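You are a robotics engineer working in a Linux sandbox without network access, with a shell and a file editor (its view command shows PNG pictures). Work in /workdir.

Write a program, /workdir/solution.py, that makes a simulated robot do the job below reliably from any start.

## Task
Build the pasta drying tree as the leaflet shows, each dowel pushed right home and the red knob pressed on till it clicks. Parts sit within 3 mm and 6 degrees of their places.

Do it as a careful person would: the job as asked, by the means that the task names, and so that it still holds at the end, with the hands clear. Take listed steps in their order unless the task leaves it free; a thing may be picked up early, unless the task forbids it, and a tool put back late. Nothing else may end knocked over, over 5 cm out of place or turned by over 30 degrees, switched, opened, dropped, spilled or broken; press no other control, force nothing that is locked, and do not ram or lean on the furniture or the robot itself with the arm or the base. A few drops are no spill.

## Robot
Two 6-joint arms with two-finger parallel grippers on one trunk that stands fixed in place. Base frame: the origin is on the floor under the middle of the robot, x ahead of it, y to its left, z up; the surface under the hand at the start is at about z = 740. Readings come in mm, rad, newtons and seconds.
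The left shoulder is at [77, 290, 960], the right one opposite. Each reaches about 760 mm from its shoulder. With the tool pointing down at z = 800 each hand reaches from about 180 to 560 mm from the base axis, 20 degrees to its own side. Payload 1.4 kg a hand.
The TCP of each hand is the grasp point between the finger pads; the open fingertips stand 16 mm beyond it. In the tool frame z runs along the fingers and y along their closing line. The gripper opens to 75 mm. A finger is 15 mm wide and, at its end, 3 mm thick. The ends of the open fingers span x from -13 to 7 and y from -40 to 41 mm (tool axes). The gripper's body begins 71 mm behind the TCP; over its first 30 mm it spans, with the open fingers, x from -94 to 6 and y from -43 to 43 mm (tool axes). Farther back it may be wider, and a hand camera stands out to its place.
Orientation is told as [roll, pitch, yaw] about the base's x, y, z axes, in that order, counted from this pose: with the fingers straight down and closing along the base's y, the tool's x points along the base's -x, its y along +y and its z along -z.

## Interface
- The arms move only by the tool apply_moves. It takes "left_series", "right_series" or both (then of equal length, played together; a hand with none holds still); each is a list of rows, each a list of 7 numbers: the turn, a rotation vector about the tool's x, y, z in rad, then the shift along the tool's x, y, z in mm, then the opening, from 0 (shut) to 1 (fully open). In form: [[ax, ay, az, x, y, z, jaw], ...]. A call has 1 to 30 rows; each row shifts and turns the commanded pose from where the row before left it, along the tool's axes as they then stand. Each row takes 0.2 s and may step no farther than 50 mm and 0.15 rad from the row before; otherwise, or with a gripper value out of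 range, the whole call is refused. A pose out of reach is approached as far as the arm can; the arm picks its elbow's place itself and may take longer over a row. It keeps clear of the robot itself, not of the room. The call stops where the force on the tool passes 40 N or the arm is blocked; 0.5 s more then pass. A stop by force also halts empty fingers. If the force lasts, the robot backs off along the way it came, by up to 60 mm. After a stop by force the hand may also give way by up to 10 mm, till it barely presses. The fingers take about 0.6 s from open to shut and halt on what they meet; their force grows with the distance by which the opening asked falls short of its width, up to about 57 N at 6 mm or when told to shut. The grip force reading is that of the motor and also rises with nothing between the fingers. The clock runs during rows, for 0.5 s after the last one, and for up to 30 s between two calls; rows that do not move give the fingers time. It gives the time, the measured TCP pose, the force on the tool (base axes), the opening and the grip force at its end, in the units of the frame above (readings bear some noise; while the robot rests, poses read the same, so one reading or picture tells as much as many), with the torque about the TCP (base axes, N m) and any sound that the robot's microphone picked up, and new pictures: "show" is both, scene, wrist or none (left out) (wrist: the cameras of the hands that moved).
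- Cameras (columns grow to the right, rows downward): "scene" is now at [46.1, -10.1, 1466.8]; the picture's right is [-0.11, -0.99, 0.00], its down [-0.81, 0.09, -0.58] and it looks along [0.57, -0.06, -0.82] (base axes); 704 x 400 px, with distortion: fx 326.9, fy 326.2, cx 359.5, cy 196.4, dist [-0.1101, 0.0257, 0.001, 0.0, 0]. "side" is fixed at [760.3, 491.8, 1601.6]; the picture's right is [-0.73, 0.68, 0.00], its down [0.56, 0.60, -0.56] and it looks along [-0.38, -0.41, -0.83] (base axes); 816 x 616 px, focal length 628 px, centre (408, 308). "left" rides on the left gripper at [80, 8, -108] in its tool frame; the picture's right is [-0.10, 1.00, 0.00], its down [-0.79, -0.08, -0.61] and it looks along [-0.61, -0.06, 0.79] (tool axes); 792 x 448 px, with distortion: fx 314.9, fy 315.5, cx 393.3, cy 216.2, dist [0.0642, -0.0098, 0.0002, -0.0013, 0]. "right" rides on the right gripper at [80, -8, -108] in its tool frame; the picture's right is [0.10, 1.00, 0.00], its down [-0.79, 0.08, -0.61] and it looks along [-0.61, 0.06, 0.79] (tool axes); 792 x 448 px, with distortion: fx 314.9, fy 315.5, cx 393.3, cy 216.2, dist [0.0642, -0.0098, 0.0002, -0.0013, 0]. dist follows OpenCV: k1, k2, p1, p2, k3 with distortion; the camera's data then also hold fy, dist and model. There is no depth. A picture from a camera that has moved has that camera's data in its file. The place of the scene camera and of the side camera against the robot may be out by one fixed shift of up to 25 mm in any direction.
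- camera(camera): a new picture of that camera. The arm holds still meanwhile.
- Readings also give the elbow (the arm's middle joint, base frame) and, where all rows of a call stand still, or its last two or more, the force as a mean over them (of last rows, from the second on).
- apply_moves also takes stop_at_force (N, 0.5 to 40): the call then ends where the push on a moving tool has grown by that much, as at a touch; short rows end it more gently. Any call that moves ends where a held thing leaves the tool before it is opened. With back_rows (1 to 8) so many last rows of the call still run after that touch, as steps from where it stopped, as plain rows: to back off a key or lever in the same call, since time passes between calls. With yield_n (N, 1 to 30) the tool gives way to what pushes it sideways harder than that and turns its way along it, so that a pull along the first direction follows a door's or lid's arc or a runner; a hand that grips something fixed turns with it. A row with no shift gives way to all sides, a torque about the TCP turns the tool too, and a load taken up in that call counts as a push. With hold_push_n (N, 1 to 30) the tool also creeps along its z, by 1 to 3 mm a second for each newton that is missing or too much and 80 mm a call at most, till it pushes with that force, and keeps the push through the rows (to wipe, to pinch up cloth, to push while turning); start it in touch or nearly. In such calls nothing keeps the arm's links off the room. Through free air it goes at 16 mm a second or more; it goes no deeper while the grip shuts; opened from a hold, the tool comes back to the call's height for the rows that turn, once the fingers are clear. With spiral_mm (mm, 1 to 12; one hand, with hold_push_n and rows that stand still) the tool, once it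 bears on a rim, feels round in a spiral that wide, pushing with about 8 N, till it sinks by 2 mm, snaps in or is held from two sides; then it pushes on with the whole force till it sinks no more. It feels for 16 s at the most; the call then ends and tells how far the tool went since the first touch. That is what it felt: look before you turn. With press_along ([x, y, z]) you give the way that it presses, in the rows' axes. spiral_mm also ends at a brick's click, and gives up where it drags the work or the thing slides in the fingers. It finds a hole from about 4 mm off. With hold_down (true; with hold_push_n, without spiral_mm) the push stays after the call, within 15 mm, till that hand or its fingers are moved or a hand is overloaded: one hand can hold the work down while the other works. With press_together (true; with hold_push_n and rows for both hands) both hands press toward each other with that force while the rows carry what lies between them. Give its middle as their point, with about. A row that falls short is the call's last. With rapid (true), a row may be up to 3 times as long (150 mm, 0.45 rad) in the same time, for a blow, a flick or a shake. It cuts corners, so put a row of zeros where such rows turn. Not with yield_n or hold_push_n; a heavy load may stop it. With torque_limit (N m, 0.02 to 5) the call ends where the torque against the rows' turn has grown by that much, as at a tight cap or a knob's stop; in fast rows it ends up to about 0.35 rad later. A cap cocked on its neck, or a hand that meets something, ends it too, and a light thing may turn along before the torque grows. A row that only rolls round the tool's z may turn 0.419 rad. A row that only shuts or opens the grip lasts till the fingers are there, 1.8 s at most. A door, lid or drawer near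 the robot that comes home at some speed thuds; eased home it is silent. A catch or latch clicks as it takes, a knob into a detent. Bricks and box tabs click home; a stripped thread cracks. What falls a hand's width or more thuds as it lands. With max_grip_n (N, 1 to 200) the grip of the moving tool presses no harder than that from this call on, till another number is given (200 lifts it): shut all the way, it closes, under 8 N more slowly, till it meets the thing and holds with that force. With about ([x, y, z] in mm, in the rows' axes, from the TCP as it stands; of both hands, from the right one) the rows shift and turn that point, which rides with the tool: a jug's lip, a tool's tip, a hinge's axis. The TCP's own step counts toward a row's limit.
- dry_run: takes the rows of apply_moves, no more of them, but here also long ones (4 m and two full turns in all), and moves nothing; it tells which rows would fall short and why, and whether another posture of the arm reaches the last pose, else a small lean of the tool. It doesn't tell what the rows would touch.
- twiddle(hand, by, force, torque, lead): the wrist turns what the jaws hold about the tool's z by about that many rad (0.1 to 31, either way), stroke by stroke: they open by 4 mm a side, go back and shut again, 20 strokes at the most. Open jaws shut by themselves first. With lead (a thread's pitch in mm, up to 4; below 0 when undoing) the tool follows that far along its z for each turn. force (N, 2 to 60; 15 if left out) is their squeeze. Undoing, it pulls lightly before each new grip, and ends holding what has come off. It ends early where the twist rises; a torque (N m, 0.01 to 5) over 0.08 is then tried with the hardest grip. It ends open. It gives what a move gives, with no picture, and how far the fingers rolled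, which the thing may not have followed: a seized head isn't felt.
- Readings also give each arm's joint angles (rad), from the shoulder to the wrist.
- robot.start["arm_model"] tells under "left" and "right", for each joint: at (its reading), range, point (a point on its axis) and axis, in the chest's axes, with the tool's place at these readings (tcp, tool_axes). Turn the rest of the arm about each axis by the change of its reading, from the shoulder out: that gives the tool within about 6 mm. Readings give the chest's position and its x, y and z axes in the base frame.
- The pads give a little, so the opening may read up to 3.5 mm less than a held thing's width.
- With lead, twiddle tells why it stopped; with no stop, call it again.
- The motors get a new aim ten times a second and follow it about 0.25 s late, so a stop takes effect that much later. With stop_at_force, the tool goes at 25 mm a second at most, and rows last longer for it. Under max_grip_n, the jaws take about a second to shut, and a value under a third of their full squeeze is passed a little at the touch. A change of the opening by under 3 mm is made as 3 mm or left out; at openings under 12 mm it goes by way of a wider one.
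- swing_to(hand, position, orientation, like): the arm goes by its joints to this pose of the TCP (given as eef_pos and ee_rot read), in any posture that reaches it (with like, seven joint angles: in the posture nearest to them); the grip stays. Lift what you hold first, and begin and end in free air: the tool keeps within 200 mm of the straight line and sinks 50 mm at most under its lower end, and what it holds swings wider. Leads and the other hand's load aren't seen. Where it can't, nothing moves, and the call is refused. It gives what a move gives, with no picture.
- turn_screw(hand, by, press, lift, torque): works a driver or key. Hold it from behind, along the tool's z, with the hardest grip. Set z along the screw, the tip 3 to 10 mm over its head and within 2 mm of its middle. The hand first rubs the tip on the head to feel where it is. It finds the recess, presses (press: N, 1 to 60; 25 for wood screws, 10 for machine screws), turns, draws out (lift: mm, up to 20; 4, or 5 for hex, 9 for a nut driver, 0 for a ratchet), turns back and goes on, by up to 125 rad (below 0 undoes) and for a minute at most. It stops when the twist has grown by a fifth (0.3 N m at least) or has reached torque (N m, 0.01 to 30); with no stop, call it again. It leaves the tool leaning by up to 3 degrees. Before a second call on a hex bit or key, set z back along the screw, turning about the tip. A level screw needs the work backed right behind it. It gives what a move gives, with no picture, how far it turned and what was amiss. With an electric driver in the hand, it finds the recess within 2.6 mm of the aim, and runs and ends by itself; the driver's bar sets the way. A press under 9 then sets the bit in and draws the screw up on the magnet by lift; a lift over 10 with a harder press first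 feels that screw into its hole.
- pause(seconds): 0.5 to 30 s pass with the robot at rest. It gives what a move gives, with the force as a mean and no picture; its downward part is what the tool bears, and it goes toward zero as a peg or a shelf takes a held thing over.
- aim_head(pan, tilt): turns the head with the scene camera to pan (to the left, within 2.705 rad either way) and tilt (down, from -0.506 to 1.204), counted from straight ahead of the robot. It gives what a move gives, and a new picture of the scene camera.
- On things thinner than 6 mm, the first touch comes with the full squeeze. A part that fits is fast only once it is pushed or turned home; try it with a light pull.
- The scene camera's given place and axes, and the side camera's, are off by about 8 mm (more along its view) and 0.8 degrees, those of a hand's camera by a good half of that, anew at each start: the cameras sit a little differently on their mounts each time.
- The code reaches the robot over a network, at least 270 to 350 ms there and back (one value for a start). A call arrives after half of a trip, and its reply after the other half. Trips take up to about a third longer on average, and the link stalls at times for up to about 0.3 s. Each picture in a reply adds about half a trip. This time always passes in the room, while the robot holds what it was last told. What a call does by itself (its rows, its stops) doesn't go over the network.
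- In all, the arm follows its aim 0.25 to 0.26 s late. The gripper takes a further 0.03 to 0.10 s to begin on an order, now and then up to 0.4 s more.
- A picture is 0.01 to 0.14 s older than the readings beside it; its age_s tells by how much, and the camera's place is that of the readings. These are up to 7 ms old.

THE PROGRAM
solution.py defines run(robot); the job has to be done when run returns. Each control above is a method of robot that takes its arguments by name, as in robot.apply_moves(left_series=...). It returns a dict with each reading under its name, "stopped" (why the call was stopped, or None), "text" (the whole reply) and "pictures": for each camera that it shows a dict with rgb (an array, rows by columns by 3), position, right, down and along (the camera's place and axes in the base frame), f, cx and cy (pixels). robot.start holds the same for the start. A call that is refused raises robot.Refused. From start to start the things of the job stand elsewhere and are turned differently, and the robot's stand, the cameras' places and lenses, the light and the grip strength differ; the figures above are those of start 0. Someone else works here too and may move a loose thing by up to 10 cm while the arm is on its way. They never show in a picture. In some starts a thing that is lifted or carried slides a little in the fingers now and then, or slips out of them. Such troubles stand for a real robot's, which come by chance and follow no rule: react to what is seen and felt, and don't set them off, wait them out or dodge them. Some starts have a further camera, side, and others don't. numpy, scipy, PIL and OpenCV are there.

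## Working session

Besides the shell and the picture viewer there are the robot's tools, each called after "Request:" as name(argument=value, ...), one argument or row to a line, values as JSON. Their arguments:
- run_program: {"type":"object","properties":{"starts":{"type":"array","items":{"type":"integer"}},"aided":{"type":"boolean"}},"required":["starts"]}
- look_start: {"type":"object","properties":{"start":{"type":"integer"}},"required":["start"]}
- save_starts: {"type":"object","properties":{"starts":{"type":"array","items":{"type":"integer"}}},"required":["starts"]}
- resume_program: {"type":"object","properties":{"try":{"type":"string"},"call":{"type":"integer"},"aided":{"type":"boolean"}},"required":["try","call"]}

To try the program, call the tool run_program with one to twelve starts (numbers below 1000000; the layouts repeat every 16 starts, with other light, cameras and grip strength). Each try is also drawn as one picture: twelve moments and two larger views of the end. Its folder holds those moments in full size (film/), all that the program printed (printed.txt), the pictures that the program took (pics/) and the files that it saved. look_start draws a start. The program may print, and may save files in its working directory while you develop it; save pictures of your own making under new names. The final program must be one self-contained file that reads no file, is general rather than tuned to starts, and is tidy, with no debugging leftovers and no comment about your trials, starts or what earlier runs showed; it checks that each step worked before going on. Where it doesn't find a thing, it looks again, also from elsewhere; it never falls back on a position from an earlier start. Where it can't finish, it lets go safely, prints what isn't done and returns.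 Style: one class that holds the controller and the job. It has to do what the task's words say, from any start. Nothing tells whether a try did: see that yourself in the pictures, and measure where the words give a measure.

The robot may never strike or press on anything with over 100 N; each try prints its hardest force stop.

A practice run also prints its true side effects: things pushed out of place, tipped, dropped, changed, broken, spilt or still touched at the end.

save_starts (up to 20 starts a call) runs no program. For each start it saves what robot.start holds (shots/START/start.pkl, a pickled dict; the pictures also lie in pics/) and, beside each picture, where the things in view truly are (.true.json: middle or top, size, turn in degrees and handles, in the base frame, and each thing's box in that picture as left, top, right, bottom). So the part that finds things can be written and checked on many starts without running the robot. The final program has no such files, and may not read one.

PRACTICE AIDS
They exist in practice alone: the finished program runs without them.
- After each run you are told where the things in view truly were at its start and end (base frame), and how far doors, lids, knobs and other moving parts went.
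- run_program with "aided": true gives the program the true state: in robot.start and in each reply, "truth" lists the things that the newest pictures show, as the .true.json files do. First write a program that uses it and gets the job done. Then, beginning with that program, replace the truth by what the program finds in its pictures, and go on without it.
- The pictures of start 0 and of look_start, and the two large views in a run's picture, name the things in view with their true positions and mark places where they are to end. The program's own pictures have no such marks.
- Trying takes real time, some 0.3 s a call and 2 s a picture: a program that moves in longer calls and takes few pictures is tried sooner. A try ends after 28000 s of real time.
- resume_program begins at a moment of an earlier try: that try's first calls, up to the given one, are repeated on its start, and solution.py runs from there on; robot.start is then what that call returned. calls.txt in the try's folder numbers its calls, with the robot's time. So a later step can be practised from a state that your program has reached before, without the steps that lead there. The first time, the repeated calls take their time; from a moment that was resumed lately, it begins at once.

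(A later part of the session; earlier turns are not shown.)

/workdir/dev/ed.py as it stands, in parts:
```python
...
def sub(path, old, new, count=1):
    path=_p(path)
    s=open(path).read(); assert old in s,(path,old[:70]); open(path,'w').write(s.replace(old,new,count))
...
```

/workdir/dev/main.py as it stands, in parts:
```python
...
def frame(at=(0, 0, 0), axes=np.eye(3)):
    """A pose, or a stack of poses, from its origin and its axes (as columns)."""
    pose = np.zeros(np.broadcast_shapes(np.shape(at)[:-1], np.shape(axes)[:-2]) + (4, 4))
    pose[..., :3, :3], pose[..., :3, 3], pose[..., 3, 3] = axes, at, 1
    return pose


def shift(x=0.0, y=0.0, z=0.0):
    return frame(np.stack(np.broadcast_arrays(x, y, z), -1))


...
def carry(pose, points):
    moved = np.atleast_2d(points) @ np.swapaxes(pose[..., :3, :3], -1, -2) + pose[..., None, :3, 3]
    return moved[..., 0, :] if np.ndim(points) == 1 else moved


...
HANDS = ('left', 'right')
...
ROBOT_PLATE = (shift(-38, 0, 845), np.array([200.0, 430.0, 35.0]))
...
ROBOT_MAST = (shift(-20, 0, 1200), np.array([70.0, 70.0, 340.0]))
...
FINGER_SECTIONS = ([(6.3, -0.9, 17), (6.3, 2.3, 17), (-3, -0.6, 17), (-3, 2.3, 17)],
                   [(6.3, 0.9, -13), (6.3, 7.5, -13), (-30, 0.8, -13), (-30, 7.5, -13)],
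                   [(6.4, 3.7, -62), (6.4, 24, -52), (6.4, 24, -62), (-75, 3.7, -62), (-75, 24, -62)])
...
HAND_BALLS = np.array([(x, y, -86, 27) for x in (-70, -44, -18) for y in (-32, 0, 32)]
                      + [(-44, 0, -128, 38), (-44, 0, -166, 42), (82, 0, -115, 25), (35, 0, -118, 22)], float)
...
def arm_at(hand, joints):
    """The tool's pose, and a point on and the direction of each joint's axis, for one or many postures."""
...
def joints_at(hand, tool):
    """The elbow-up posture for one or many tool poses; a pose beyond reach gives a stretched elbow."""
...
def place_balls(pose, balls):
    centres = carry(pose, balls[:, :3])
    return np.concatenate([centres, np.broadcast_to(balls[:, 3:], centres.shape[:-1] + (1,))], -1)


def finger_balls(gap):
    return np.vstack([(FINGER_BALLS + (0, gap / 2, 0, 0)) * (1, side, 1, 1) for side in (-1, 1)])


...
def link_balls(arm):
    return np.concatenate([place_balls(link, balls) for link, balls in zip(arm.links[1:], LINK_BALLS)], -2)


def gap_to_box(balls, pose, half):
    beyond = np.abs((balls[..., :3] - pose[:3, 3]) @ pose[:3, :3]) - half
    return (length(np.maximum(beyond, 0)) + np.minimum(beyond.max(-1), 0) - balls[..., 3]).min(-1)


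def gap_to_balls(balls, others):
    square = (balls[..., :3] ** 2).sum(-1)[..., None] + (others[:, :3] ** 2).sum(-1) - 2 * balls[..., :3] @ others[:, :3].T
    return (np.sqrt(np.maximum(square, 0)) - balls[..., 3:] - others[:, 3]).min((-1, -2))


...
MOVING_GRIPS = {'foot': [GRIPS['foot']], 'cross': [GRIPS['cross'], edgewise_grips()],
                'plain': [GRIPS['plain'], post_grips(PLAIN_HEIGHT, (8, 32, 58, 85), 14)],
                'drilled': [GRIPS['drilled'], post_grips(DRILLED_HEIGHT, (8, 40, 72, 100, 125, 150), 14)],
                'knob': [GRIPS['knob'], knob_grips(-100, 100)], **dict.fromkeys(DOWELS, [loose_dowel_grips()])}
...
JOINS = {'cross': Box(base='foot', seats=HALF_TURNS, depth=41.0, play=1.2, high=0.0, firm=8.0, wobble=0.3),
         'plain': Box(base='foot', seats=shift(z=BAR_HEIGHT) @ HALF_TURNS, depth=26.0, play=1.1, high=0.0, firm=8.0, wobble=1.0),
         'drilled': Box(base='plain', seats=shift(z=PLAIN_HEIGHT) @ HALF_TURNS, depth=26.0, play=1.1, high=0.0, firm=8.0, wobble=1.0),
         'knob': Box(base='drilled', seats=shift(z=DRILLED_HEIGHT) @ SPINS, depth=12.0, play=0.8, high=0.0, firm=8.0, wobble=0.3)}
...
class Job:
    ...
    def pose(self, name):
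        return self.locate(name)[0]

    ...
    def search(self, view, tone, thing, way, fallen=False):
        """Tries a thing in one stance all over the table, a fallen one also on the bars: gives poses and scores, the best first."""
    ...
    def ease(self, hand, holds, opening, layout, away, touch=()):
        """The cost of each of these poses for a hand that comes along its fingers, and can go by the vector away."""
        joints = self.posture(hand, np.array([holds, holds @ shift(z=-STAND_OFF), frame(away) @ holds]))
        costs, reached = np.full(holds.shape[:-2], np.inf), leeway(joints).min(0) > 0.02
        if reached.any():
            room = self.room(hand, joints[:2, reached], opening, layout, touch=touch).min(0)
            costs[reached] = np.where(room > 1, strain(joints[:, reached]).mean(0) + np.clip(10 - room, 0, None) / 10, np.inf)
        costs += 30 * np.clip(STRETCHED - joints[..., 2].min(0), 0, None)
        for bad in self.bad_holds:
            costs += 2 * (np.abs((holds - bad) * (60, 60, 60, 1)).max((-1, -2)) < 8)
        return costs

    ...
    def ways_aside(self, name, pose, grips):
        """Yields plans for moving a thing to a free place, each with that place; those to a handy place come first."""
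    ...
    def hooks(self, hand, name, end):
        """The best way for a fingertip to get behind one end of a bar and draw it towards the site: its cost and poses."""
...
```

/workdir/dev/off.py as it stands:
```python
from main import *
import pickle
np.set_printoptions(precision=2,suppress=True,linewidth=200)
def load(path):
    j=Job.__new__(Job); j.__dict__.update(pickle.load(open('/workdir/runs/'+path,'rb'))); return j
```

```bash
cd /workdir/dev; export OMP_NUM_THREADS=1; cat > t13.py <<'E'
from off import *
out=pickle.load(open('/workdir/runs/061_start148/guard.pkl','rb'))
for gap,y,p,yaw,z,tools,text in out:
    m=re.search(r'\(row (\d+): (.*?); short by ([\d.]+) mm',text)
    if not m: print(gap,y,p,yaw,z,text[:100]); continue
    row,why,short=int(m[1]),m[2],float(m[3])
    T=shift(x=short)@tools[row]
    a=arm_at('right',joints_at('right',T))
    f=gap_to_box(place_balls(T,finger_balls(gap)),*ROBOT_PLATE)
    hb=place_balls(T,HAND_BALLS); g=np.array([gap_to_box(b[None],*ROBOT_PLATE) for b in hb])
    print(gap,y,p,yaw,z,row,why[-14:],short,f'x {T[0,3]:.0f} fingers {f:.1f} hand {g.min():.1f} #{g.argmin()} links {gap_to_box(link_balls(a),*ROBOT_PLATE):.0f} mast {gap_to_box(np.vstack([hb,link_balls(a)]),*ROBOT_MAST):.0f}')
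E
python3 t13.py
```

```text
75.0 60 -0.3 -0.5 765 16 e robot's body 7.0 x 187 fingers 7.1 hand -5.9 #11 links 104 mast 74
75.0 60 -0.3 -0.5 800 16 e robot's body 11.0 x 191 fingers 4.7 hand 24.1 #6 links 119 mast 78
75.0 60 -0.3 0 765 18 e robot's body 4.0 x 164 fingers 10.1 hand -13.2 #12 links 86 mast 45
75.0 60 -0.3 2.1 765 8 e robot's body 13.0 x 273 fingers 25.3 hand 9.8 #2 links 51 mast 45
75.0 60 -0.3 2.1 800 8 e robot's body 13.0 x 273 fingers 24.9 hand 9.8 #2 links 64 mast 42
75.0 60 -0.3 2.6 765 6 e robot's body 11.0 x 291 fingers 41.3 hand 6.4 #2 links 40 mast 37
75.0 60 -0.3 2.6 800 6 e robot's body 11.0 x 291 fingers 41.1 hand 6.4 #2 links 58 mast 35
75.0 60 0 -0.5 765 15 e robot's body 9.0 x 199 fingers 6.0 hand -25.0 #11 links 78 mast 57
75.0 60 0 -0.5 800 15 e robot's body 9.0 x 199 fingers 6.0 hand 10.0 #11 links 97 mast 57
75.0 60 0 0 765 18 e robot's body 11.0 x 171 fingers 3.0 hand -25.0 #11 links 55 mast 14
75.0 60 0 0 800 18 e robot's body 11.0 x 171 fingers 2.0 hand 0.7 #6 links 78 mast 14
75.0 60 0 0.5 765 15 e robot's body 11.0 x 201 fingers 8.0 hand -25.0 #11 links 78 mast 52
75.0 60 0 0.5 800 15 e robot's body 11.0 x 201 fingers 8.0 hand 10.0 #11 links 97 mast 52
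75.0 60 0 1.0 765 13 e robot's body 9.0 x 219 fingers 4.8 hand -12.3 #11 links 80 mast 51
75.0 60 0 1.0 800 13 e robot's body 10.0 x 220 fingers 5.8 hand 12.6 #11 links 100 mast 51
75.0 60 0 1.57 765 12 e robot's body 8.0 x 228 fingers 0.5 hand 7.0 #8 links 65 mast 43
75.0 60 0 1.57 800 12 e robot's body 8.0 x 228 fingers 0.5 hand 7.5 #8 links 87 mast 43
75.0 60 0 2.1 765 8 e robot's body 4.0 x 264 fingers 23.1 hand 12.0 #2 links 79 mast 51
75.0 60 0 2.1 800 8 e robot's body 4.0 x 264 fingers 23.1 hand 12.5 #2 links 98 mast 50
75.0 60 0 2.6 765 7 e robot's body 6.0 x 276 fingers 38.2 hand 10.5 #2 links 77 mast 51
75.0 60 0 2.6 800 7 e robot's body 6.0 x 276 fingers 38.2 hand 11.0 #2 links 96 mast 51
75.0 60 0.4 -0.5 765 5 e robot's body 6.0 x 296 fingers 84.6 hand 3.4 #11 links 107 mast 70
75.0 60 0.4 -0.5 800 13 e robot's body 10.0 x 220 fingers 8.6 hand -31.0 #11 links 66 mast 40
75.0 60 0.4 0 765 4 e robot's body 7.0 x 307 fingers 118.0 hand -0.3 #11 links 112 mast 75
75.0 60 0.4 0 800 15 e robot's body 5.0 x 195 fingers 6.0 hand -31.0 #11 links 64 mast -0
75.0 60 0.4 0.5 765 6 e robot's body 9.0 x 289 fingers 77.6 hand -3.6 #11 links 111 mast 72
75.0 60 0.4 0.5 800 13 e robot's body 10.0 x 220 fingers 8.6 hand -31.0 #11 links 86 mast 39
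75.0 60 0.4 1.0 765 11 e robot's body 10.0 x 240 fingers 14.4 hand -12.0 #11 links 82 mast 61
75.0 60 0.4 1.0 800 12 e robot's body 12.0 x 232 fingers 6.4 hand -20.0 #11 links 102 mast 59
75.0 60 0.4 1.57 765 12 e robot's body 8.0 x 228 fingers 0.5 hand 7.0 #8 links 82 mast 62
75.0 60 0.4 1.57 800 12 e robot's body 8.0 x 228 fingers 0.5 hand 7.6 #8 links 107 mast 64
75.0 60 0.4 2.1 765 10 e robot's body 10.0 x 250 fingers 21.3 hand 17.7 #2 links 110 mast 72
75.0 60 0.4 2.1 800 12 e robot's body 11.0 x 231 fingers 2.3 hand 9.9 #2 links 113 mast 69
75.0 60 0.4 2.6 765 10 e robot's body 11.0 x 251 fingers 33.9 hand 19.0 #2 links 113 mast 74
75.0 60 0.4 2.6 800 12 e robot's body 5.0 x 225 fingers 7.9 hand 6.1 #2 links 107 mast 64
75.0 -150 -0.3 -1.0 800 14 e robot's body 11.0 x 211 fingers 4.8 hand 18.1 #6 links 129 mast 119
75.0 -150 -0.3 -0.5 765 16 e robot's body 7.0 x 187 fingers 7.1 hand -5.9 #11 links 111 mast 89
75.0 -150 -0.3 -0.5 800 16 e robot's body 11.0 x 191 fingers 4.7 hand 24.1 #6 links 135 mast 93
75.0 -150 -0.3 0 765 18 e robot's body 4.0 x 164 fingers 10.1 hand -13.2 #12 links 103 mast 81
75.0 -150 -0.3 0 800 17 e robot's body 4.0 x 174 fingers 8.4 hand 23.1 #12 links 122 mast 88
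75.0 -150 -0.3 0.5 765 16 e robot's body 7.0 x 187 fingers 7.1 hand -5.9 #11 links 111 mast 116
75.0 -150 -0.3 0.5 800 16 e robot's body 12.0 x 192 fingers 5.7 hand 25.1 #8 links 123 mast 119
75.0 -150 -0.3 1.0 765 14 e robot's body 12.0 x 212 fingers 5.8 hand 7.3 #11 links 101 mast 105
75.0 -150 -0.3 1.0 800 14 e robot's body 11.0 x 211 fingers 4.8 hand 18.1 #8 links 108 mast 106
75.0 -150 -0.3 1.57 765 12 e robot's body 8.0 x 228 fingers 0.5 hand 7.0 #8 links 64 mast 87
75.0 -150 -0.3 1.57 800 12 e robot's body 8.0 x 228 fingers 0.5 hand 7.0 #8 links 74 mast 92
75.0 -150 -0.3 2.1 765 8 e robot's body 12.0 x 272 fingers 24.3 hand 8.8 #2 links 65 mast 92
75.0 -150 -0.3 2.1 800 8 e robot's body 13.0 x 273 fingers 24.9 hand 9.8 #2 links 79 mast 97
75.0 -150 -0.3 2.6 765 6 e robot's body 11.0 x 291 fingers 41.3 hand 6.4 #2 links 57 mast 103
75.0 -150 -0.3 2.6 800 6 e robot's body 11.0 x 291 fingers 41.1 hand 6.4 #2 links 74 mast 107
75.0 -150 0 -1.0 765 13 e robot's body 8.0 x 218 fingers 3.8 hand -13.3 #11 links 104 mast 99
75.0 -150 0 -1.0 800 13 e robot's body 8.0 x 218 fingers 3.8 hand 11.9 #11 links 120 mast 99
75.0 -150 0 -0.5 765 15 e robot's body 9.0 x 199 fingers 6.0 hand -25.0 #11 links 98 mast 62
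75.0 -150 0 -0.5 800 15 e robot's body 9.0 x 199 fingers 6.0 hand 10.0 #11 links 115 mast 62
75.0 -150 0 0 765 18 e robot's body 11.0 x 171 fingers 3.0 hand -25.0 #11 links 72 mast 64
75.0 -150 0 0 800 18 e robot's body 11.0 x 171 fingers 2.0 hand 0.7 #6 links 92 mast 64
75.0 -150 0 0.5 765 15 e robot's body 11.0 x 201 fingers 8.0 hand -25.0 #11 links 95 mast 118
75.0 -150 0 0.5 800 15 e robot's body 11.0 x 201 fingers 8.0 hand 10.0 #11 links 112 mast 118
75.0 -150 0 1.0 765 13 e robot's body 10.0 x 220 fingers 5.8 hand -11.3 #11 links 97 mast 119
75.0 -150 0 1.0 800 13 e robot's body 10.0 x 220 fingers 5.8 hand 12.6 #11 links 114 mast 123
75.0 -150 0 1.57 765 12 e robot's body 8.0 x 228 fingers 0.5 hand 7.0 #8 links 80 mast 112
75.0 -150 0 1.57 800 12 e robot's body 8.0 x 228 fingers 0.5 hand 7.5 #8 links 99 mast 116
75.0 -150 0 2.1 765 8 e robot's body 4.0 x 264 fingers 23.1 hand 12.0 #2 links 95 mast 119
75.0 -150 0 2.1 800 8 e robot's body 4.0 x 264 fingers 23.1 hand 12.5 #2 links 112 mast 122
75.0 -150 0 2.6 765 7 e robot's body 6.0 x 276 fingers 38.2 hand 10.5 #2 links 93 mast 125
75.0 -150 0 2.6 800 7 e robot's body 6.0 x 276 fingers 38.2 hand 11.0 #2 links 110 mast 128
75.0 -150 0.4 -0.5 765 5 e robot's body 7.0 x 297 fingers 85.6 hand 4.4 #11 links 120 mast 120
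75.0 -150 0.4 -0.5 800 13 e robot's body 10.0 x 220 fingers 8.6 hand -31.0 #11 links 85 mast 43
75.0 -150 0.4 0 765 4 e robot's body 7.0 x 307 fingers 118.0 hand -0.3 #11 links 115 mast 135
75.0 -150 0.4 0 800 15 e robot's body 5.0 x 195 fingers 6.0 hand -31.0 #11 links 76 mast 59
75.0 -150 0.4 0.5 800 12 e robot's body 4.0 x 224 fingers 12.6 hand -31.0 #11 links 102 mast 128
75.0 -150 0.4 2.1 800 12 e robot's body 11.0 x 231 fingers 2.3 hand 9.9 #2 links 123 mast 127
40.0 -150 0 -1.0 765 14 e robot's body 5.0 x 205 fingers 5.5 hand -25.0 #11 links 91 mast 86
40.0 -150 0 -1.0 800 14 e robot's body 4.0 x 204 fingers 4.5 hand -1.5 #6 links 108 mast 85
40.0 -150 0 -0.5 765 16 e robot's body 11.0 x 191 fingers 6.4 hand -25.0 #11 links 90 mast 55
40.0 -150 0 -0.5 800 16 e robot's body 11.0 x 191 fingers 6.4 hand 3.1 #6 links 107 mast 55
40.0 -150 0 0 765 18 e robot's body 11.0 x 171 fingers 3.0 hand -25.0 #11 links 72 mast 64
40.0 -150 0 0 800 18 e robot's body 11.0 x 171 fingers 2.0 hand 0.7 #6 links 92 mast 64
40.0 -150 0 0.5 765 16 e robot's body 12.0 x 192 fingers 7.4 hand -25.0 #11 links 86 mast 113
40.0 -150 0 0.5 800 16 e robot's body 12.0 x 192 fingers 7.4 hand 4.0 #8 links 104 mast 113
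40.0 -150 0 1.0 765 14 e robot's body 5.0 x 205 fingers 5.5 hand -25.0 #11 links 82 mast 115
40.0 -150 0 1.0 800 14 e robot's body 5.0 x 205 fingers 5.5 hand -0.5 #8 links 100 mast 119
40.0 -150 0 1.57 765 14 e robot's body 10.0 x 210 fingers 0.0 hand -11.0 #8 links 62 mast 102
40.0 -150 0 1.57 800 14 e robot's body 10.0 x 210 fingers 0.0 hand -9.9 #8 links 84 mast 101
40.0 -150 0 2.1 765 10 e robot's body 9.0 x 249 fingers 23.2 hand -3.0 #2 links 80 mast 114
40.0 -150 0 2.1 800 10 e robot's body 9.0 x 249 fingers 23.2 hand -2.2 #2 links 99 mast 114
40.0 -150 0 2.6 765 8 e robot's body 8.0 x 268 fingers 39.2 hand 2.5 #2 links 85 mast 122
40.0 -150 0 2.6 800 8 e robot's body 8.0 x 268 fingers 39.2 hand 3.1 #2 links 103 mast 127
```

```bash
cd /workdir/dev; export OMP_NUM_THREADS=1; cat > t14.py <<'E'
from off import *
out=pickle.load(open('/workdir/runs/061_start148/guard.pkl','rb'))
rows=[]
for gap,y,p,yaw,z,tools,text in out:
    m=re.search(r'\(row (\d+): (.*?); short by ([\d.]+) mm',text)
    row,why,short=int(m[1]),m[2],float(m[3])
    if y<0 and gap==75 and yaw>-1: continue
    rows.append((gap,p,yaw,z,shift(x=short)@tools[row]))
P=np.vstack(FINGER_SECTIONS)
def pts(gap):
    q=np.c_[P,np.zeros(len(P))]
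    return np.vstack([(q+(0,gap/2,0,0))*(1,s,1,1) for s in (-1,1)])
for gap,p,yaw,z,T in rows:
    b=place_balls(T,pts(gap)); g=np.array([gap_to_box(x[None],*ROBOT_PLATE) for x in b]); k=g.argmin()
    cam=carry(T,np.array([82,0,-115.]))
    print(gap,p,yaw,z,f'x {T[0,3]:.0f} corner {g.min():.1f} {P[k%len(P)]} at {b[k,:3].round()}  balls {gap_to_box(place_balls(T,finger_balls(gap)),*ROBOT_PLATE):.1f} cam {cam.round()}')
E
python3 t14.py; grep -n "ROBOT_PLATE" src/*
```

```text
75.0 -0.3 -0.5 765 x 187 corner 3.6 [  6.4  24.  -52. ] at [166.   2. 817.]  balls 7.1 cam [148.  81. 899.]
75.0 -0.3 -0.5 800 x 191 corner 5.5 [  6.3   7.5 -13. ] at [168.  22. 814.]  balls 4.7 cam [152.  81. 934.]
75.0 -0.3 0 765 x 164 corner 11.3 [  6.4  24.  -52. ] at [173.  -2. 817.]  balls 10.1 cam [120.  60. 899.]
75.0 -0.3 2.1 765 x 273 corner 14.8 [-75.  24. -62.] at [174. 107. 802.]  balls 25.3 cam [295.  22. 899.]
75.0 -0.3 2.1 800 x 273 corner 12.5 [-75.  24. -62.] at [174. 107. 837.]  balls 24.9 cam [295.  22. 934.]
75.0 -0.3 2.6 765 x 291 corner 21.7 [-75.  24. -62.] at [182.  54. 802.]  balls 41.3 cam [329.  37. 899.]
75.0 -0.3 2.6 800 x 291 corner 20.2 [-75.  24. -62.] at [182.  54. 837.]  balls 41.1 cam [329.  37. 934.]
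75.0 0 -0.5 765 x 199 corner 1.9 [  6.4  24.  -52. ] at [164.   9. 817.]  balls 6.0 cam [127.  99. 880.]
75.0 0 -0.5 800 x 199 corner 1.9 [  6.4  24.  -52. ] at [164.   9. 852.]  balls 6.0 cam [127.  99. 915.]
75.0 0 0 765 x 171 corner 2.6 [  6.4   3.7 -62. ] at [165.  19. 827.]  balls 3.0 cam [ 89.  60. 880.]
75.0 0 0 800 x 171 corner 2.6 [  6.4   3.7 -62. ] at [165.  19. 862.]  balls 2.0 cam [ 89.  60. 915.]
75.0 0 0.5 765 x 201 corner 3.9 [  6.4  24.  -52. ] at [166. 111. 817.]  balls 8.0 cam [129.  21. 880.]
75.0 0 0.5 800 x 201 corner 3.9 [  6.4  24.  -52. ] at [166. 111. 852.]  balls 8.0 cam [129.  21. 915.]
75.0 0 1.0 765 x 219 corner 1.8 [  6.4  24.  -52. ] at [164.  88. 817.]  balls 4.8 cam [175.  -9. 880.]
75.0 0 1.0 800 x 220 corner 2.8 [  6.4  24.  -52. ] at [165.  88. 852.]  balls 5.8 cam [176.  -9. 915.]
75.0 0 1.57 765 x 228 corner 4.5 [  6.4  24.  -52. ] at [166.  54. 817.]  balls 0.5 cam [228. -22. 880.]
75.0 0 1.57 800 x 228 corner 4.5 [  6.4  24.  -52. ] at [166.  54. 852.]  balls 0.5 cam [228. -22. 915.]
75.0 0 2.1 765 x 264 corner 11.0 [-75.  24. -62.] at [173.  94. 827.]  balls 23.1 cam [305. -11. 880.]
75.0 0 2.1 800 x 264 corner 11.0 [-75.  24. -62.] at [173.  94. 862.]  balls 23.1 cam [305. -11. 915.]
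75.0 0 2.6 765 x 276 corner 18.0 [-75.  24. -62.] at [180.  46. 827.]  balls 38.2 cam [346.  18. 880.]
75.0 0 2.6 800 x 276 corner 18.0 [-75.  24. -62.] at [180.  46. 862.]  balls 38.2 cam [346.  18. 915.]
75.0 0.4 -0.5 765 x 296 corner 78.2 [  6.4  24.  -62. ] at [240.  20. 820.]  balls 84.6 cam [190. 118. 839.]
75.0 0.4 -0.5 800 x 220 corner 2.2 [  6.4  24.  -62. ] at [164.  20. 855.]  balls 8.6 cam [114. 118. 874.]
75.0 0.4 0 765 x 307 corner 115.0 [  6.4   3.7 -62. ] at [277.  19. 820.]  balls 118.0 cam [187.  60. 839.]
75.0 0.4 0 800 x 195 corner 3.0 [  6.4   3.7 -62. ] at [165.  19. 855.]  balls 6.0 cam [ 75.  60. 874.]
75.0 0.4 0.5 765 x 289 corner 71.2 [  6.4  24.  -62. ] at [233. 100. 820.]  balls 77.6 cam [183.   2. 839.]
75.0 0.4 0.5 800 x 220 corner 2.2 [  6.4  24.  -62. ] at [164. 100. 855.]  balls 8.6 cam [114.   2. 874.]
75.0 0.4 1.0 765 x 240 corner 10.0 [  6.4  24.  -62. ] at [172.  68. 820.]  balls 14.4 cam [175. -41. 839.]
75.0 0.4 1.0 800 x 232 corner 2.0 [  6.4  24.  -62. ] at [164.  68. 855.]  balls 6.4 cam [167. -41. 874.]
75.0 0.4 1.57 765 x 228 corner 4.5 [  6.4  24.  -62. ] at [166.  30. 820.]  balls 0.5 cam [228. -60. 839.]
75.0 0.4 1.57 800 x 228 corner 4.5 [  6.4  24.  -62. ] at [166.  30. 855.]  balls 0.5 cam [228. -60. 874.]
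75.0 0.4 2.1 765 x 250 corner 12.2 [-75.  24. -62.] at [174.  68. 851.]  balls 21.3 cam [311. -44. 839.]
75.0 0.4 2.1 800 x 231 corner 6.3 [-75.  24. -62.] at [155.  68. 886.]  balls 2.3 cam [292. -44. 874.]
75.0 0.4 2.6 765 x 251 corner 18.8 [-75.  24. -62.] at [181.  30. 851.]  balls 33.9 cam [354.  -2. 839.]
75.0 0.4 2.6 800 x 225 corner 6.3 [-75.  24. -62.] at [155.  30. 886.]  balls 7.9 cam [328.  -2. 874.]
75.0 -0.3 -1.0 800 x 211 corner 2.2 [  6.4  24.  -52. ] at [ 164. -191.  852.]  balls 4.8 cam [ 187. -113.  934.]
75.0 0 -1.0 765 x 218 corner 0.8 [  6.4  24.  -52. ] at [ 163. -178.  817.]  balls 3.8 cam [174. -81. 880.]
75.0 0 -1.0 800 x 218 corner 0.8 [  6.4  24.  -52. ] at [ 163. -178.  852.]  balls 3.8 cam [174. -81. 915.]
40.0 0 -1.0 765 x 205 corner 2.5 [  6.4  24.  -62. ] at [ 165. -168.  827.]  balls 5.5 cam [161. -81. 880.]
40.0 0 -1.0 800 x 204 corner 1.5 [  6.4  24.  -62. ] at [ 164. -168.  862.]  balls 4.5 cam [160. -81. 915.]
40.0 0 -0.5 765 x 191 corner 2.3 [  6.4  24.  -52. ] at [ 164. -186.  817.]  balls 6.4 cam [ 119. -111.  880.]
40.0 0 -0.5 800 x 191 corner 2.3 [  6.4  24.  -52. ] at [ 164. -186.  852.]  balls 6.4 cam [ 119. -111.  915.]
40.0 0 0 765 x 171 corner 2.6 [  6.4   3.7 -62. ] at [ 165. -174.  827.]  balls 3.0 cam [  89. -150.  880.]
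40.0 0 0 800 x 171 corner 2.6 [  6.4   3.7 -62. ] at [ 165. -174.  862.]  balls 2.0 cam [  89. -150.  915.]
40.0 0 0.5 765 x 192 corner 3.3 [  6.4  24.  -52. ] at [ 165. -114.  817.]  balls 7.4 cam [ 120. -189.  880.]
40.0 0 0.5 800 x 192 corner 3.3 [  6.4  24.  -52. ] at [ 165. -114.  852.]  balls 7.4 cam [ 120. -189.  915.]
40.0 0 1.0 765 x 205 corner 2.5 [  6.4  24.  -52. ] at [ 165. -132.  817.]  balls 5.5 cam [ 161. -219.  880.]
40.0 0 1.0 800 x 205 corner 2.5 [  6.4  24.  -52. ] at [ 165. -132.  852.]  balls 5.5 cam [ 161. -219.  915.]
40.0 0 1.57 765 x 210 corner 4.0 [  6.4  24.  -52. ] at [ 166. -156.  817.]  balls 0.0 cam [ 210. -232.  880.]
40.0 0 1.57 800 x 210 corner 4.0 [  6.4  24.  -52. ] at [ 166. -156.  852.]  balls 0.0 cam [ 210. -232.  915.]
40.0 0 2.1 765 x 249 corner 11.2 [-75.  24. -62.] at [ 173. -107.  827.]  balls 23.2 cam [ 290. -221.  880.]
40.0 0 2.1 800 x 249 corner 11.2 [-75.  24. -62.] at [ 173. -107.  862.]  balls 23.2 cam [ 290. -221.  915.]
40.0 0 2.6 765 x 268 corner 19.1 [-75.  24. -62.] at [ 181. -149.  827.]  balls 39.2 cam [ 338. -192.  880.]
40.0 0 2.6 800 x 268 corner 19.1 [-75.  24. -62.] at [ 181. -149.  862.]  balls 39.2 cam [ 338. -192.  915.]
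src/20_robot.py:17:ROBOT_PLATE = (shift(-38, 0, 845), np.array([200.0, 430.0, 35.0]))
src/30_shapes.py:148:PLATE_SOLIDS = [planes_of(slab(-1, 1, -1, 1, -1, 1) * ROBOT_PLATE[1])]
src/50_filter.py:155:        found['plate'] = (PLATE_SOLIDS, back @ ROBOT_PLATE[0], 0.0)
src/55_survey.py:13:        plate = carry(ROBOT_PLATE[0], np.column_stack(mesh(np.linspace(0.65, 0.9, 6), np.linspace(-0.35, 0.35, 31), [1])) * ROBOT_PLATE[1])
src/55_survey.py:17:        shown = visible(view, points, [(PLATE_SOLIDS, inverse(self.pose('scene')) @ ROBOT_PLATE[0], 0.0)]).reshape(x.shape)
src/60_motion.py:33:        gaps = [(whole[..., 2] - whole[..., 3]).min(-1) - TABLE, gap_to_box(whole, *ROBOT_PLATE), gap_to_box(whole, *ROBOT_MAST)]
src/75_carry.py:37:        return np.min([edge, gap_to_box(balls, *ROBOT_PLATE), *gaps_to_things(balls, layout)], 0)
src/75_carry.py:112:        out = 10.0 * np.sum(gap_to_box(lifted, *ROBOT_PLATE) < 5)
```

```bash
cd /workdir/dev; sed -n 140,259p src/30_shapes.py; sed -n 1,110p src/80_join.py
```

```text
             [slab(-4.5, 4.5, -4.5, 4.5, 0, DOWEL_LENGTH)],
             twins=np.vstack([SPINS, shift(z=DOWEL_LENGTH) @ spin(X, np.pi) @ SPINS]))
KNOB = kind('knob', [lathe(KNOB_PROFILE, 32), lathe([(12.5, 0), (12.5, 11)], 32)], [slab(-13, 13, -13, 13, 4, 35)], twins=SPINS)
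RACK = kind('dowel rest', [slab(-72, 72, -154, 154, 0, 6)], [slab(-72, 72, -154, 154, 0, 7), slab(-75, -57, -154, 154, 7, 25),
                                                           slab(57, 75, -154, 154, 7, 25)], 20.0, tracked=False)
LEAFLET = kind('leaflet', [slab(0, 4, -220, 220, 0, 310)], [slab(0, 40, -230, 230, 0, 315)], 20.0,
               tracked=False, lean=28 * DEGREE)
LINK_SOLIDS = [[planes_of(box)] for box in 2 * [slab(-50, 50, -50, 50, -40, 300)] + [slab(-92, 40, -38, 38, -40, 108)]]
PLATE_SOLIDS = [planes_of(slab(-1, 1, -1, 1, -1, 1) * ROBOT_PLATE[1])]
BARS, POSTS = ('foot', 'cross'), ('plain', 'drilled')
LOOKALIKES = {'foot': 'cross', 'cross': 'foot', 'plain': 'drilled', 'drilled': 'plain'}
DOWELS = [f'dowel {k + 1}' for k in range(8)]
KINDS = {'foot': FOOT, 'cross': CROSS, 'drilled': DRILLED, 'plain': PLAIN, 'knob': KNOB,
         **dict.fromkeys(DOWELS, DOWEL), 'rack': RACK, 'leaflet': LEAFLET}


def stance(pose, turns, *alike, propped=False):
    """A way to rest: the turns (degrees) at which it is looked for, and the flips that leave the silhouette alike."""
    return Box(pose=pose, turns=np.arange(*turns) * DEGREE, alike=np.array([frame(), *alike]), propped=propped)


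def on_edge(roll):
    """The cross bar, rolled about its length."""
    return shift(z=25 * np.sin(roll)) @ spin(Y, roll)


TOPPLED = shift(z=20) @ LAID
ROLLED = shift(z=12.4) @ spin(Y, -8.4 * DEGREE) @ LAID   # the knob on its side
FLAT, STANDING = stance(frame(), (0, 180, 4)), stance(frame(), (0, 90, 30))
ON_RACK = stance(shift(z=RACK_HEIGHT) @ LAID, (0, 180, 3))
# The ways in which each part is looked for, the usual one first.
STANCES = {'foot': [FLAT], 'knob': [STANDING],
           'cross': [FLAT, *(stance(on_edge(roll * DEGREE), (0, 360, 4), propped=True) for roll in (30, 60)),
                     stance(on_edge(np.pi / 2), (0, 180, 4), end_for_end(CROSS))],
           **{name: [STANDING, stance(TOPPLED, (0, 180, 4), end_for_end(KINDS[name]))] for name in POSTS}}
STAND_OFF, LIFT = 55.0, 40.0


def gaps_to_things(balls, layout):
    """How far sets of balls keep from each box round the things of a layout."""
    return [gap_to_box(balls, pose @ centre, half) for name, pose in layout.items() for centre, half in KINDS[name].boxes]


def grips(points, pitches, yaws, widths, costs, base=frame(), weak=False, slack=24):
    """Poses of the hand on a part: the pads at each point, the hand tipped and turned by so many degrees."""
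    poses = base @ frame(points) @ hand_down(pitches * DEGREE, yaws * DEGREE) @ shift(z=-5)
    return Box(poses=poses, widths=widths + 0 * costs, weak=weak + 0 * costs, costs=costs + 3.0 * weak,
               opening=min(FULL_GAP, np.max(widths) + slack))


def foot_grips():
    pitches, yaws = mesh(np.arange(-26, 56, 8), np.arange(0, 360, 90))
    return grips((0, 0, 46), pitches, yaws, np.where(yaws % 180, 24, 16), (pitches / 45) ** 2 + 0.2 * (yaws % 180 > 0))


def cross_grips():
    places, pitches, yaws = mesh((-115, -85, -60, -46, 46, 60, 85, 115), np.arange(-30, 51, 10), (90, 270))
    return grips(np.c_[0 * places, places, 0 * places + 18], pitches, yaws, 50, (places / 55) ** 2 + (pitches / 45) ** 2)


def edgewise_grips():
    """On the cross bar's top and bottom, from one side."""
    sides, places, pitches, yaws = mesh((-1, 1), (-60, -40, 40, 60), np.arange(-30, 51, 10), (90, 270))
    turned = shift(z=15) @ spin(Y, sides * np.pi / 2)
    return grips(np.c_[0 * places, places, 0 * places + 14], pitches, yaws, 30, (places / 55) ** 2 + (pitches / 45) ** 2, turned)


def post_grips(height, depths=(16, 32, 48, 72), slack=24):
    """From above near the top; from the side, as for a post that lies, near the middle."""
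    depths, pitches, yaws = mesh(depths, (-128, -108, -88, -72, *range(-32, 66, 8), 88), np.arange(0, 360, 45))
    costs = np.minimum(((pitches - 15) / 40) ** 2, 4) + np.abs(depths - np.where(np.abs(pitches) > 44, height / 2, 32)) / 60
    return grips(np.outer(height - depths, Z), pitches, yaws, 40, costs, slack=slack)


def knob_grips(lowest, highest):
    """Round the ball; with the fingers less far over it where the table is in their way."""
    pitches, backs = mesh(np.arange(lowest, highest + 1, 5), (0, 4))
    points = KNOB_CENTRE * Z - backs[:, None] * hand_down(pitches * DEGREE)[:, :3, 2]
    return grips(points, pitches, 0, 31, ((pitches - 20) / 40) ** 2 + 0.5 * backs)


def dowel_grips():
    places, heights, pitches = mesh((115, 125, 135, 175), (2, 9), np.arange(10, 51, 5))
    costs = ((pitches - 50) / 40) ** 2 + ((places - 135) / 40) ** 2 + 1.0 * (heights > 2)
    return grips(np.c_[places, 0 * places, heights], pitches, 180, 10, costs, inverse(LAID), (heights > 2) | (pitches < 20))


def loose_dowel_grips():
    """Anywhere along a dowel, best at its middle."""
    places, heights, pitches = mesh((20, 55, 95, 135, 170), (2, 6, 9), np.arange(-30, 46, 15))
    costs = ((pitches - 10) / 40) ** 2 + ((places - 95) / 60) ** 2 + heights / 5
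    return grips(np.c_[places, 0 * places, heights], pitches, 180, 10, costs, inverse(LAID), slack=16)


def steadying_grips(holes):
    """Grips on the drilled post level with one of these holes, from behind it and to one side."""
    holes, rises, pitches = mesh(holes, (0, 8), np.arange(36, 69, 8))
    costs = ((pitches - 68) / 30) ** 2 + 0.3 * (rises == 0)
    return grips(np.outer(MOUTHS[holes, 2, 3] + rises, Z), pitches, heading(MOUTHS[holes, :3, 2]) / DEGREE - 45, 40, costs)


GRIPS = {'foot': foot_grips(), 'cross': cross_grips(), 'plain': post_grips(PLAIN_HEIGHT), 'drilled': post_grips(DRILLED_HEIGHT),
         'knob': knob_grips(-40, 60), **dict.fromkeys(DOWELS, dowel_grips())}
# The grips that serve to move a part aside, also one that has fallen: the sets are tried in turn.
MOVING_GRIPS = {'foot': [GRIPS['foot']], 'cross': [GRIPS['cross'], edgewise_grips()],
                'plain': [GRIPS['plain'], post_grips(PLAIN_HEIGHT, (8, 32, 58, 85), 14)],
                'drilled': [GRIPS['drilled'], post_grips(DRILLED_HEIGHT, (8, 40, 72, 100, 125, 150), 14)],
                'knob': [GRIPS['knob'], knob_grips(-100, 100)], **dict.fromkeys(DOWELS, [loose_dowel_grips()])}

# How the parts join: on what, in which of these seats, how deep, how close and how much too high to aim,
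# the least force of the last push, and how much they wobble afterwards.
HALF_TURNS = np.array([frame(), FLIP])
JOINS = {'cross': Box(base='foot', seats=HALF_TURNS, depth=41.0, play=1.2, high=0.0, firm=8.0, wobble=0.3),
         'plain': Box(base='foot', seats=shift(z=BAR_HEIGHT) @ HALF_TURNS, depth=26.0, play=1.1, high=0.0, firm=8.0, wobble=1.0),
         'drilled': Box(base='plain', seats=shift(z=PLAIN_HEIGHT) @ HALF_TURNS, depth=26.0, play=1.1, high=0.0, firm=8.0, wobble=1.0),
         'knob': Box(base='drilled', seats=shift(z=DRILLED_HEIGHT) @ SPINS, depth=12.0, play=0.8, high=0.0, firm=8.0, wobble=0.3)}
DOWEL_JOINS = [Box(base='drilled', seats=seat @ SPINS, depth=HOLE_DEPTH, play=0.9, high=0.6, firm=19.0, wobble=0.4)
               for seat in DOWEL_SEATS]


    # ------------------------------------------------------------------------------------------ joining

    def miss(self, name, base, place):
        """How a part lies off a place on its base, along and about the axes of that place."""
        return twist_of(inverse(self.pose(base) @ place) @ self.pose(name))

    def is_home(self, name, base, again):
        """A part is home once it is seen to be. The knob must also have clicked, or have had the strongest push again."""
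        miss = self.miss(name, base, self.seats[name])
        deep = miss[2] < 5 if name == 'knob' and self.snapped else miss[2] < (3.0 if again else 2.2) and (name != 'knob' or again)
        return deep and length(miss[:2]) < 2.5 and length(miss[3:5]) < 4 * DEGREE

    def line_up(self, hand, name, base, place, tolerance):
        """Steers a held part to a place on its base, by what both hands' cameras see.

        Every try has the same run-up, so that the joints' friction repeats itself and can be trimmed away.
        """
        ends = self.posture(hand, self.holding(hand, self.pose(base) @ place @ shift(z=(0, 10))))
        run_up = np.copysign(np.maximum(np.abs(ends[1] - ends[0]), 0.016), ends[1] - ends[0])
        for attempt in range(7):
            self.check_grip(hand, self.pose(base) @ self.seats[name])
            goal = self.posture(hand, self.holding(hand, self.pose(base) @ place))
            start = goal + self.trim[hand] - JOINT_FRICTION * np.sign(run_up) + run_up
            self.send({hand: np.vstack([self.paced(hand, start[None], 15), start - np.outer((0, 0.5, 1), run_up)])})
            self.trim[hand] = self.trim[hand] + np.clip(goal - self.joints[hand], -0.03, 0.03) / (attempt + 1.2)
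            self.loosen(name, spread(0.2, 0.1))
            self.confirm([name, base], *HANDS)
            miss = self.miss(name, base, place)
            if length(miss * (1, 1, 0.15, 20, 20, 20)) < tolerance * (1 + attempt / 10):
                return
        if length(miss[:2]) > 3:
            raise RuntimeError(f'the {KINDS[name].label} cannot be lined up')

    def feel(self, name, base):
        """Looks at a part that is being pushed, when it and its base may have given way. Gives how far it is from home."""
        if self.parents['foot'] is None:
            self.jog('foot', 0.5, 0.3)
        self.rattle()
        for hand in self.taken:
            self.loosen(f'{hand} hand', spread(1.5, 0.7))
            self.loosen(self.taken[hand].name, spread(0.5, 0.5))
        self.confirm([name, base], *HANDS)
        return self.miss(name, base, self.seats[name])[2]

    def pusher(self, hand, name, join):
        """Gives a function that pushes a held part in, as from some height. A hand that holds the base pushes back."""
        rest = self.pose(join.base)
        home, holds = rest @ self.seats[name], {each: self.holding(each, frame()) for each in self.taken}

        def push(force, height, bias=0.0, brief=False):
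            postures = {each: self.posture(each, rest @ hold) for each, hold in holds.items()}
            postures[hand] = self.posture(hand, home @ shift(z=height) @ holds[hand]) + bias
            self.lean(postures, home[:3, 3], {each: (-force if each == hand else force) * home[:3, 2] for each in holds}, brief)

        return push

    def enter(self, hand, name, join):
        """Gets the end of a held part into its joint, with a light push under which the chamfers guide it.

        If it stops on the rim all the same, it backs off and aims a little aside.
        """
        seat = self.seats[name]
        for aside in ((0, 0), (0, 0), (0.8, 0), (-0.8, 0), (0, 0.8), (0, -0.8)):
            self.line_up(hand, name, join.base, shift(z=join.high) @ seat @ shift(*aside, join.depth + 6), join.play)
            push, axis = self.pusher(hand, name, join), (self.pose(join.base) @ seat)[:3, 2]
            self.advance(hand, (join.depth - 4 - self.miss(name, join.base, seat)[2]) * axis)
            push(LIGHT_PUSH, join.depth - 4)
            if self.feel(name, join.base) < join.depth - 3.5:
                return
            push(0.0, join.depth + 12)
        raise RuntimeError(f'the {KINDS[name].label} does not go in')

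    def lodge(self, name, join, left):
        """Takes a part to sit in its joint, so far from home. The shallower it sits, the more it may droop."""
        droop = 1.5 + max(left, 0) / 6
        self.put(name, join.base, self.seats[name] @ shift(z=max(left - 1, 0)), spread((0.4, 0.4, 3), (droop, droop, 2)))

    def press(self, hand, name, join):
        """Pushes a part home with a growing force, keeping it in line."""
        seat, push, hold = self.seats[name], self.pusher(hand, name, join), self.holding(hand, frame())
        left, force, bias = self.miss(name, join.base, seat)[2], 0.4 * join.firm, np.zeros(6)
        try:
            while force <= STRONGEST_PUSH and left > 1.0 + (force > join.firm + 5):
                push(force, max(left - 14, -3), bias)
                before, left = left, self.feel(name, join.base)
                in_line = self.posture(hand, self.pose(join.base) @ seat @ shift(z=left) @ hold)
                bias += 0.6 * np.clip(in_line - self.joints[hand], -0.05, 0.05)
                force += 0.0 if before - left > 5 else 3.0
        finally:
            self.lodge(name, join, left)
        push(min(STRONGEST_PUSH, max(join.firm, force + 3)), -2, bias)

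    def click(self, hand, name, join, forces):
        """Presses the knob with these forces in turn till it clicks; only briefly, as a lasting load works loose dowels out."""
        push, left = self.pusher(hand, name, join), self.miss(name, join.base, self.seats[name])[2]
        try:
            for force in forces:
                push(force, -3, brief=True)
                left = self.feel(name, join.base)
                if self.snapped:
                    break
        finally:
            self.lodge(name, join, left)

    def regrip(self, name, join, costs, hands):
        """Takes hold again of a part that is on its seat but not home."""
        twins = inverse(self.seats[name]) @ join.seats
        alike = np.abs(twins[:, None] - KINDS[name].twins).max((2, 3)).min(1, keepdims=True) < 1e-6
        plan = self.plan(name, self.pose(name) @ twins, np.where(alike, costs, np.inf), np.zeros(3), hands)
        if plan is None:
```

```bash
cd /workdir/dev; export OMP_NUM_THREADS=1; sed -n 110,219p src/80_join.py; cat > t15.py <<'E'
from off import *
for f in ('0089','0099'):
    j=load(f'060_start148/state_{f}.pkl')
    print(f,j.values['right arm'],j.values['left arm'],j.pose('cross')[:3,3],j.trim)
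E
python3 t15.py
```

```text
        if plan is None:
            raise RuntimeError(f'there is no grip on the {KINDS[name].label}')
        plan.twin, self.seats[name] = twins[plan.goal], join.seats[plan.goal]
        self.take_hold(name, plan)
        self.hang(name, f'{plan.hand} hand')
        return plan.hand

    def bring(self, name, join, costs, hands):
        """Fetches a part and holds it before its joint."""
        seats, away = self.pose(join.base) @ join.seats, shift(z=join.depth + 35)
        plan = self.fetch(name, seats, costs=costs, away=away[2, 3] * seats[0, :3, 2], hands=hands)
        self.seats[name], self.snapped = join.seats[plan.goal], False
        self.travel(plan.hand, self.posture(plan.hand, self.holding(plan.hand, self.pose(join.base) @ self.seats[name] @ away)))
        return plan.hand

    def mount(self, name, join, costs=0.0, hands=HANDS):
        """Puts a part on its base, pushes it home, and looks whether it is. A weak grip only serves to get it in."""
        base = join.base
        for _ in range(3):
            fresh = not self.on_seat(name)
            hand = (self.bring if fresh else self.regrip)(name, join, costs, hands)
            self.taken[hand].join, weak = join, fresh and self.taken[hand].plan.weak
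            if OTHER[hand] not in self.taken:
                mouth = carry(self.pose(base) @ self.seats[name], join.depth * Z)
                self.watch(OTHER[hand], mouth, 190, 0.7, [name, base], join.depth + 45)
            self.check_load(hand, *HANDS)
            if self.miss(name, base, self.seats[name])[2] > join.depth:
                self.enter(hand, name, join)
            if weak:
                self.lodge(name, join, self.miss(name, base, self.seats[name])[2])
            elif name == 'knob':
                self.click(hand, name, join, KNOB_STROKES if fresh else [STRONGEST_PUSH])
            else:
                self.press(hand, name, join)
            self.relax()
            self.let_go(hand)
            self.feel(name, base)
            if not weak and self.is_home(name, base, not fresh):
                if name == 'knob' and not self.snapped:
                    print('The knob looks home after the strongest push, but no click was heard.')
                self.placed[name] = join
                return
        raise RuntimeError(f'the {KINDS[name].label} is not home')

    # ------------------------------------------------------------------------------------------ the dowels

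    def turn_tree(self, hole):
        """Turns the tree on its site, stroke by stroke, till a hole faces the pushing hand, and holds the post behind it."""
        for _ in range(10):
            now = self.pose('drilled')
            turn = wrapped(PUSH_HEADING - heading((now @ MOUTHS[hole])[:3, 2]))
            back = self.site - now[:2, 3]
            faces = abs(turn) < 9 * DEGREE and length(back) < 30
            stroke = 0.0 if faces or length(back) > 50 else np.clip(1.05 * turn, -52 * DEGREE, 52 * DEGREE)
            goal = shift(*unit(back) * min(length(back), 8 if length(back) < 25 else 45)) @ now @ spin(Z, stroke)
            if HOLDER not in self.taken:
                grips = steadying_grips([hole] if faces else range(8))
                plan = self.plan('drilled', goal[None], away=np.zeros(3), hands=[HOLDER], grips=grips)
                if plan is None:
                    raise RuntimeError('there is no grip on the tree')
                self.take_hold('drilled', plan)
                self.uproot('drilled', f'{HOLDER} hand')
                self.rattle()
                self.check_load(HOLDER, HOLDER)
                if faces:
                    return
            self.slide(HOLDER, self.holding(HOLDER, goal))
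            self.relax()
            self.release_tree()
        raise RuntimeError('the tree does not turn')

    def release_tree(self):
        self.rattle()
        now = self.pose('foot')
        self.ground('foot', shift(*now[:2, 3], TABLE) @ spin(Z, heading(now[:3, 0])))
        self.let_go(HOLDER)
        self.confirm(['drilled'], HOLDER)

    def pushing_costs(self, seats, grips):
        """For each seat and grip: how far the pusher's joints give, and how much the two arms' aims would clash."""
        joints = self.posture(PUSHER, seats[:, None] @ grips.poses)
        costs, reached = np.full(joints.shape[:-1], np.inf), leeway(joints) > 0
        joints, point, force = joints[reached], seats[0, :3, 3], STRONGEST_PUSH * seats[0, :3, 2]
        leads = {PUSHER: self.lead(PUSHER, joints, point, -force), HOLDER: self.lead(HOLDER, self.joints[HOLDER], point, force)}
        gaps = [gap_to_balls(hand_balls(arm_at(PUSHER, joints + share * leads[PUSHER]).tool, grips.opening * (share == 0)),
                             hand_balls(arm_at(HOLDER, self.joints[HOLDER] + share * leads[HOLDER]).tool, self.gap[HOLDER]))
                for share in np.linspace(0, 1, 9)]
        clash = np.clip(-5 - np.min(gaps, 0), 0, None) + np.clip(25 - gaps[0], 0, None)
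        beyond = np.clip(-0.1 - leeway(joints + leads[PUSHER]), 0, None)
        costs[reached] = 6 * np.abs(leads[PUSHER]).max(-1) + clash / 6 + 10 * beyond
        return costs

    def choose_dowel(self, seats, costs):
        """A loose dowel that the pushing hand can take: one that has fallen, or else the nearest."""
        spare = sorted((name for name in self.loose() if name in DOWELS),
                       key=lambda name: (name not in self.dropped, length(carry(self.pose(name), DOWEL.middle) - SHOULDER[PUSHER])))
        if not spare:
            raise RuntimeError('no dowel is to be seen')
        return next((name for name in spare if self.plan(name, seats, costs, np.zeros(3), [PUSHER])), spare[0])

    def add_dowel(self, hole):
        if HOLDER not in self.taken:
            self.make_sure('foot')
            self.clear_site()
        self.turn_tree(hole)
        join = DOWEL_JOINS[hole]
        seats = self.pose('drilled') @ join.seats
        costs = self.pushing_costs(seats, GRIPS[DOWELS[0]])
        self.mount(next(filter(self.on_seat, DOWELS), None) or self.choose_dowel(seats, costs), join, costs, [PUSHER])

0089 [-0.03  0.01  0.01  0.08  0.03 -0.04] [-0.06 -0.02  0.02 -0.05  0.04 -0.  ] [228.12  42.04 739.71] {'left': array([0., 0., 0., 0., 0., 0.]), 'right': array([0., 0., 0., 0., 0., 0.])}
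0099 [-0.03  0.01  0.01  0.08  0.03 -0.03] [-0.05 -0.02  0.02 -0.05  0.04 -0.  ] [228.54  42.06 739.76] {'left': array([0., 0., 0., 0., 0., 0.]), 'right': array([0., 0., 0., 0., 0., 0.])}
```

```bash
cd /workdir/dev; export OMP_NUM_THREADS=1; cat ed.py; diff -r src src_v11 && python3 - <<'E'
from ed import *
sub('20','''def gap_to_balls(balls, others):''','''def gap_to_plate(hand, joints, gap):
    """How far the robot's own guard, which goes by the joints' readings, takes the fingers' roots to be from its plate."""
    roots = np.array([(x, side * (gap / 2 + 24), -57, 3) for x in (-92, 6) for side in (-1, 1)])
    return gap_to_box(place_balls(arm_at(hand, joints).tool, roots), *ROBOT_PLATE)


def gap_to_balls(balls, others):''')
sub('75','''            room = self.room(hand, joints[:2, reached], opening, layout, touch=touch).min(0)
''','''            ends = joints[:2, reached]
            room = np.minimum(self.room(hand, ends, opening, layout, touch=touch), gap_to_plate(hand, ends, opening)).min(0)
''')
E
cat src/[1-8]*.py > main.py; cat > t15.py <<'E'
from off import *
j=load('060_start148/state_0089.pkl')
join=JOINS['cross']; seats=j.pose('foot')@join.seats
def show(p):
    if p is None: return None
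    g=p.grip; return p.hand,f'p{np.degrees(np.arccos(-g[2,2])):.0f} {g[:3,3].round()} cost {p.cost:.1f} opening {p.opening}'
print(show(j.plan('cross',seats,away=76*Z)))
for grips in MOVING_GRIPS['cross']:
    print(show(j.plan('cross',j.pose('cross')[None],grips=grips)))
    for plan,place in j.ways_aside('cross',frame(),grips):
        print('aside',show(plan),place[:3,3]); break
for hand in HANDS:
    for end in (-1,1):
        c,h,w=j.hooks(hand,'cross',end); print(hand,end,c, None if w is None else (j.pose('cross')@w)[:,:3,3].round().tolist())
E
python3 t15.py
```

```text
import glob
def _p(path):
    return (glob.glob(f'/workdir/dev/src/{path}*.py') or ['/workdir/dev/'+path])[0]
def sub(path, old, new, count=1):
    path=_p(path)
    s=open(path).read(); assert old in s,(path,old[:70]); open(path,'w').write(s.replace(old,new,count))
def between(path, a, b, new):
    path=_p(path)
    s=open(path).read(); i=s.index(a); j=s.index(b,i) if b else len(s); open(path,'w').write(s[:i]+new+s[j:])
('left', 'p20 [ 0. 48. 23.] cost 3.0 opening 74')
('left', 'p0 [ 0. 46. 23.] cost 2.6 opening 74')
aside ('left', 'p10 [-0. 45. 23.] cost 2.1 opening 74') [380. 160. 740.]
None
left -1 inf [[225.0, -112.0, 806.0], [225.0, -112.0, 766.0], [225.0, -98.0, 766.0], [255.0, -76.0, 766.0], [355.0, -48.0, 766.0]]
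left 1 -2.589840972405053 [[225.0, 191.0, 807.0], [225.0, 191.0, 767.0], [225.0, 177.0, 767.0], [255.0, 155.0, 767.0], [355.0, 127.0, 767.0]]
right -1 inf [[226.0, -115.0, 804.0], [226.0, -115.0, 764.0], [226.0, -101.0, 764.0], [256.0, -79.0, 764.0], [356.0, -52.0, 764.0]]
right 1 -1.4986122140648306 [[225.0, 169.0, 805.0], [225.0, 169.0, 765.0], [225.0, 155.0, 765.0], [255.0, 133.0, 765.0], [355.0, 104.0, 765.0]]
```

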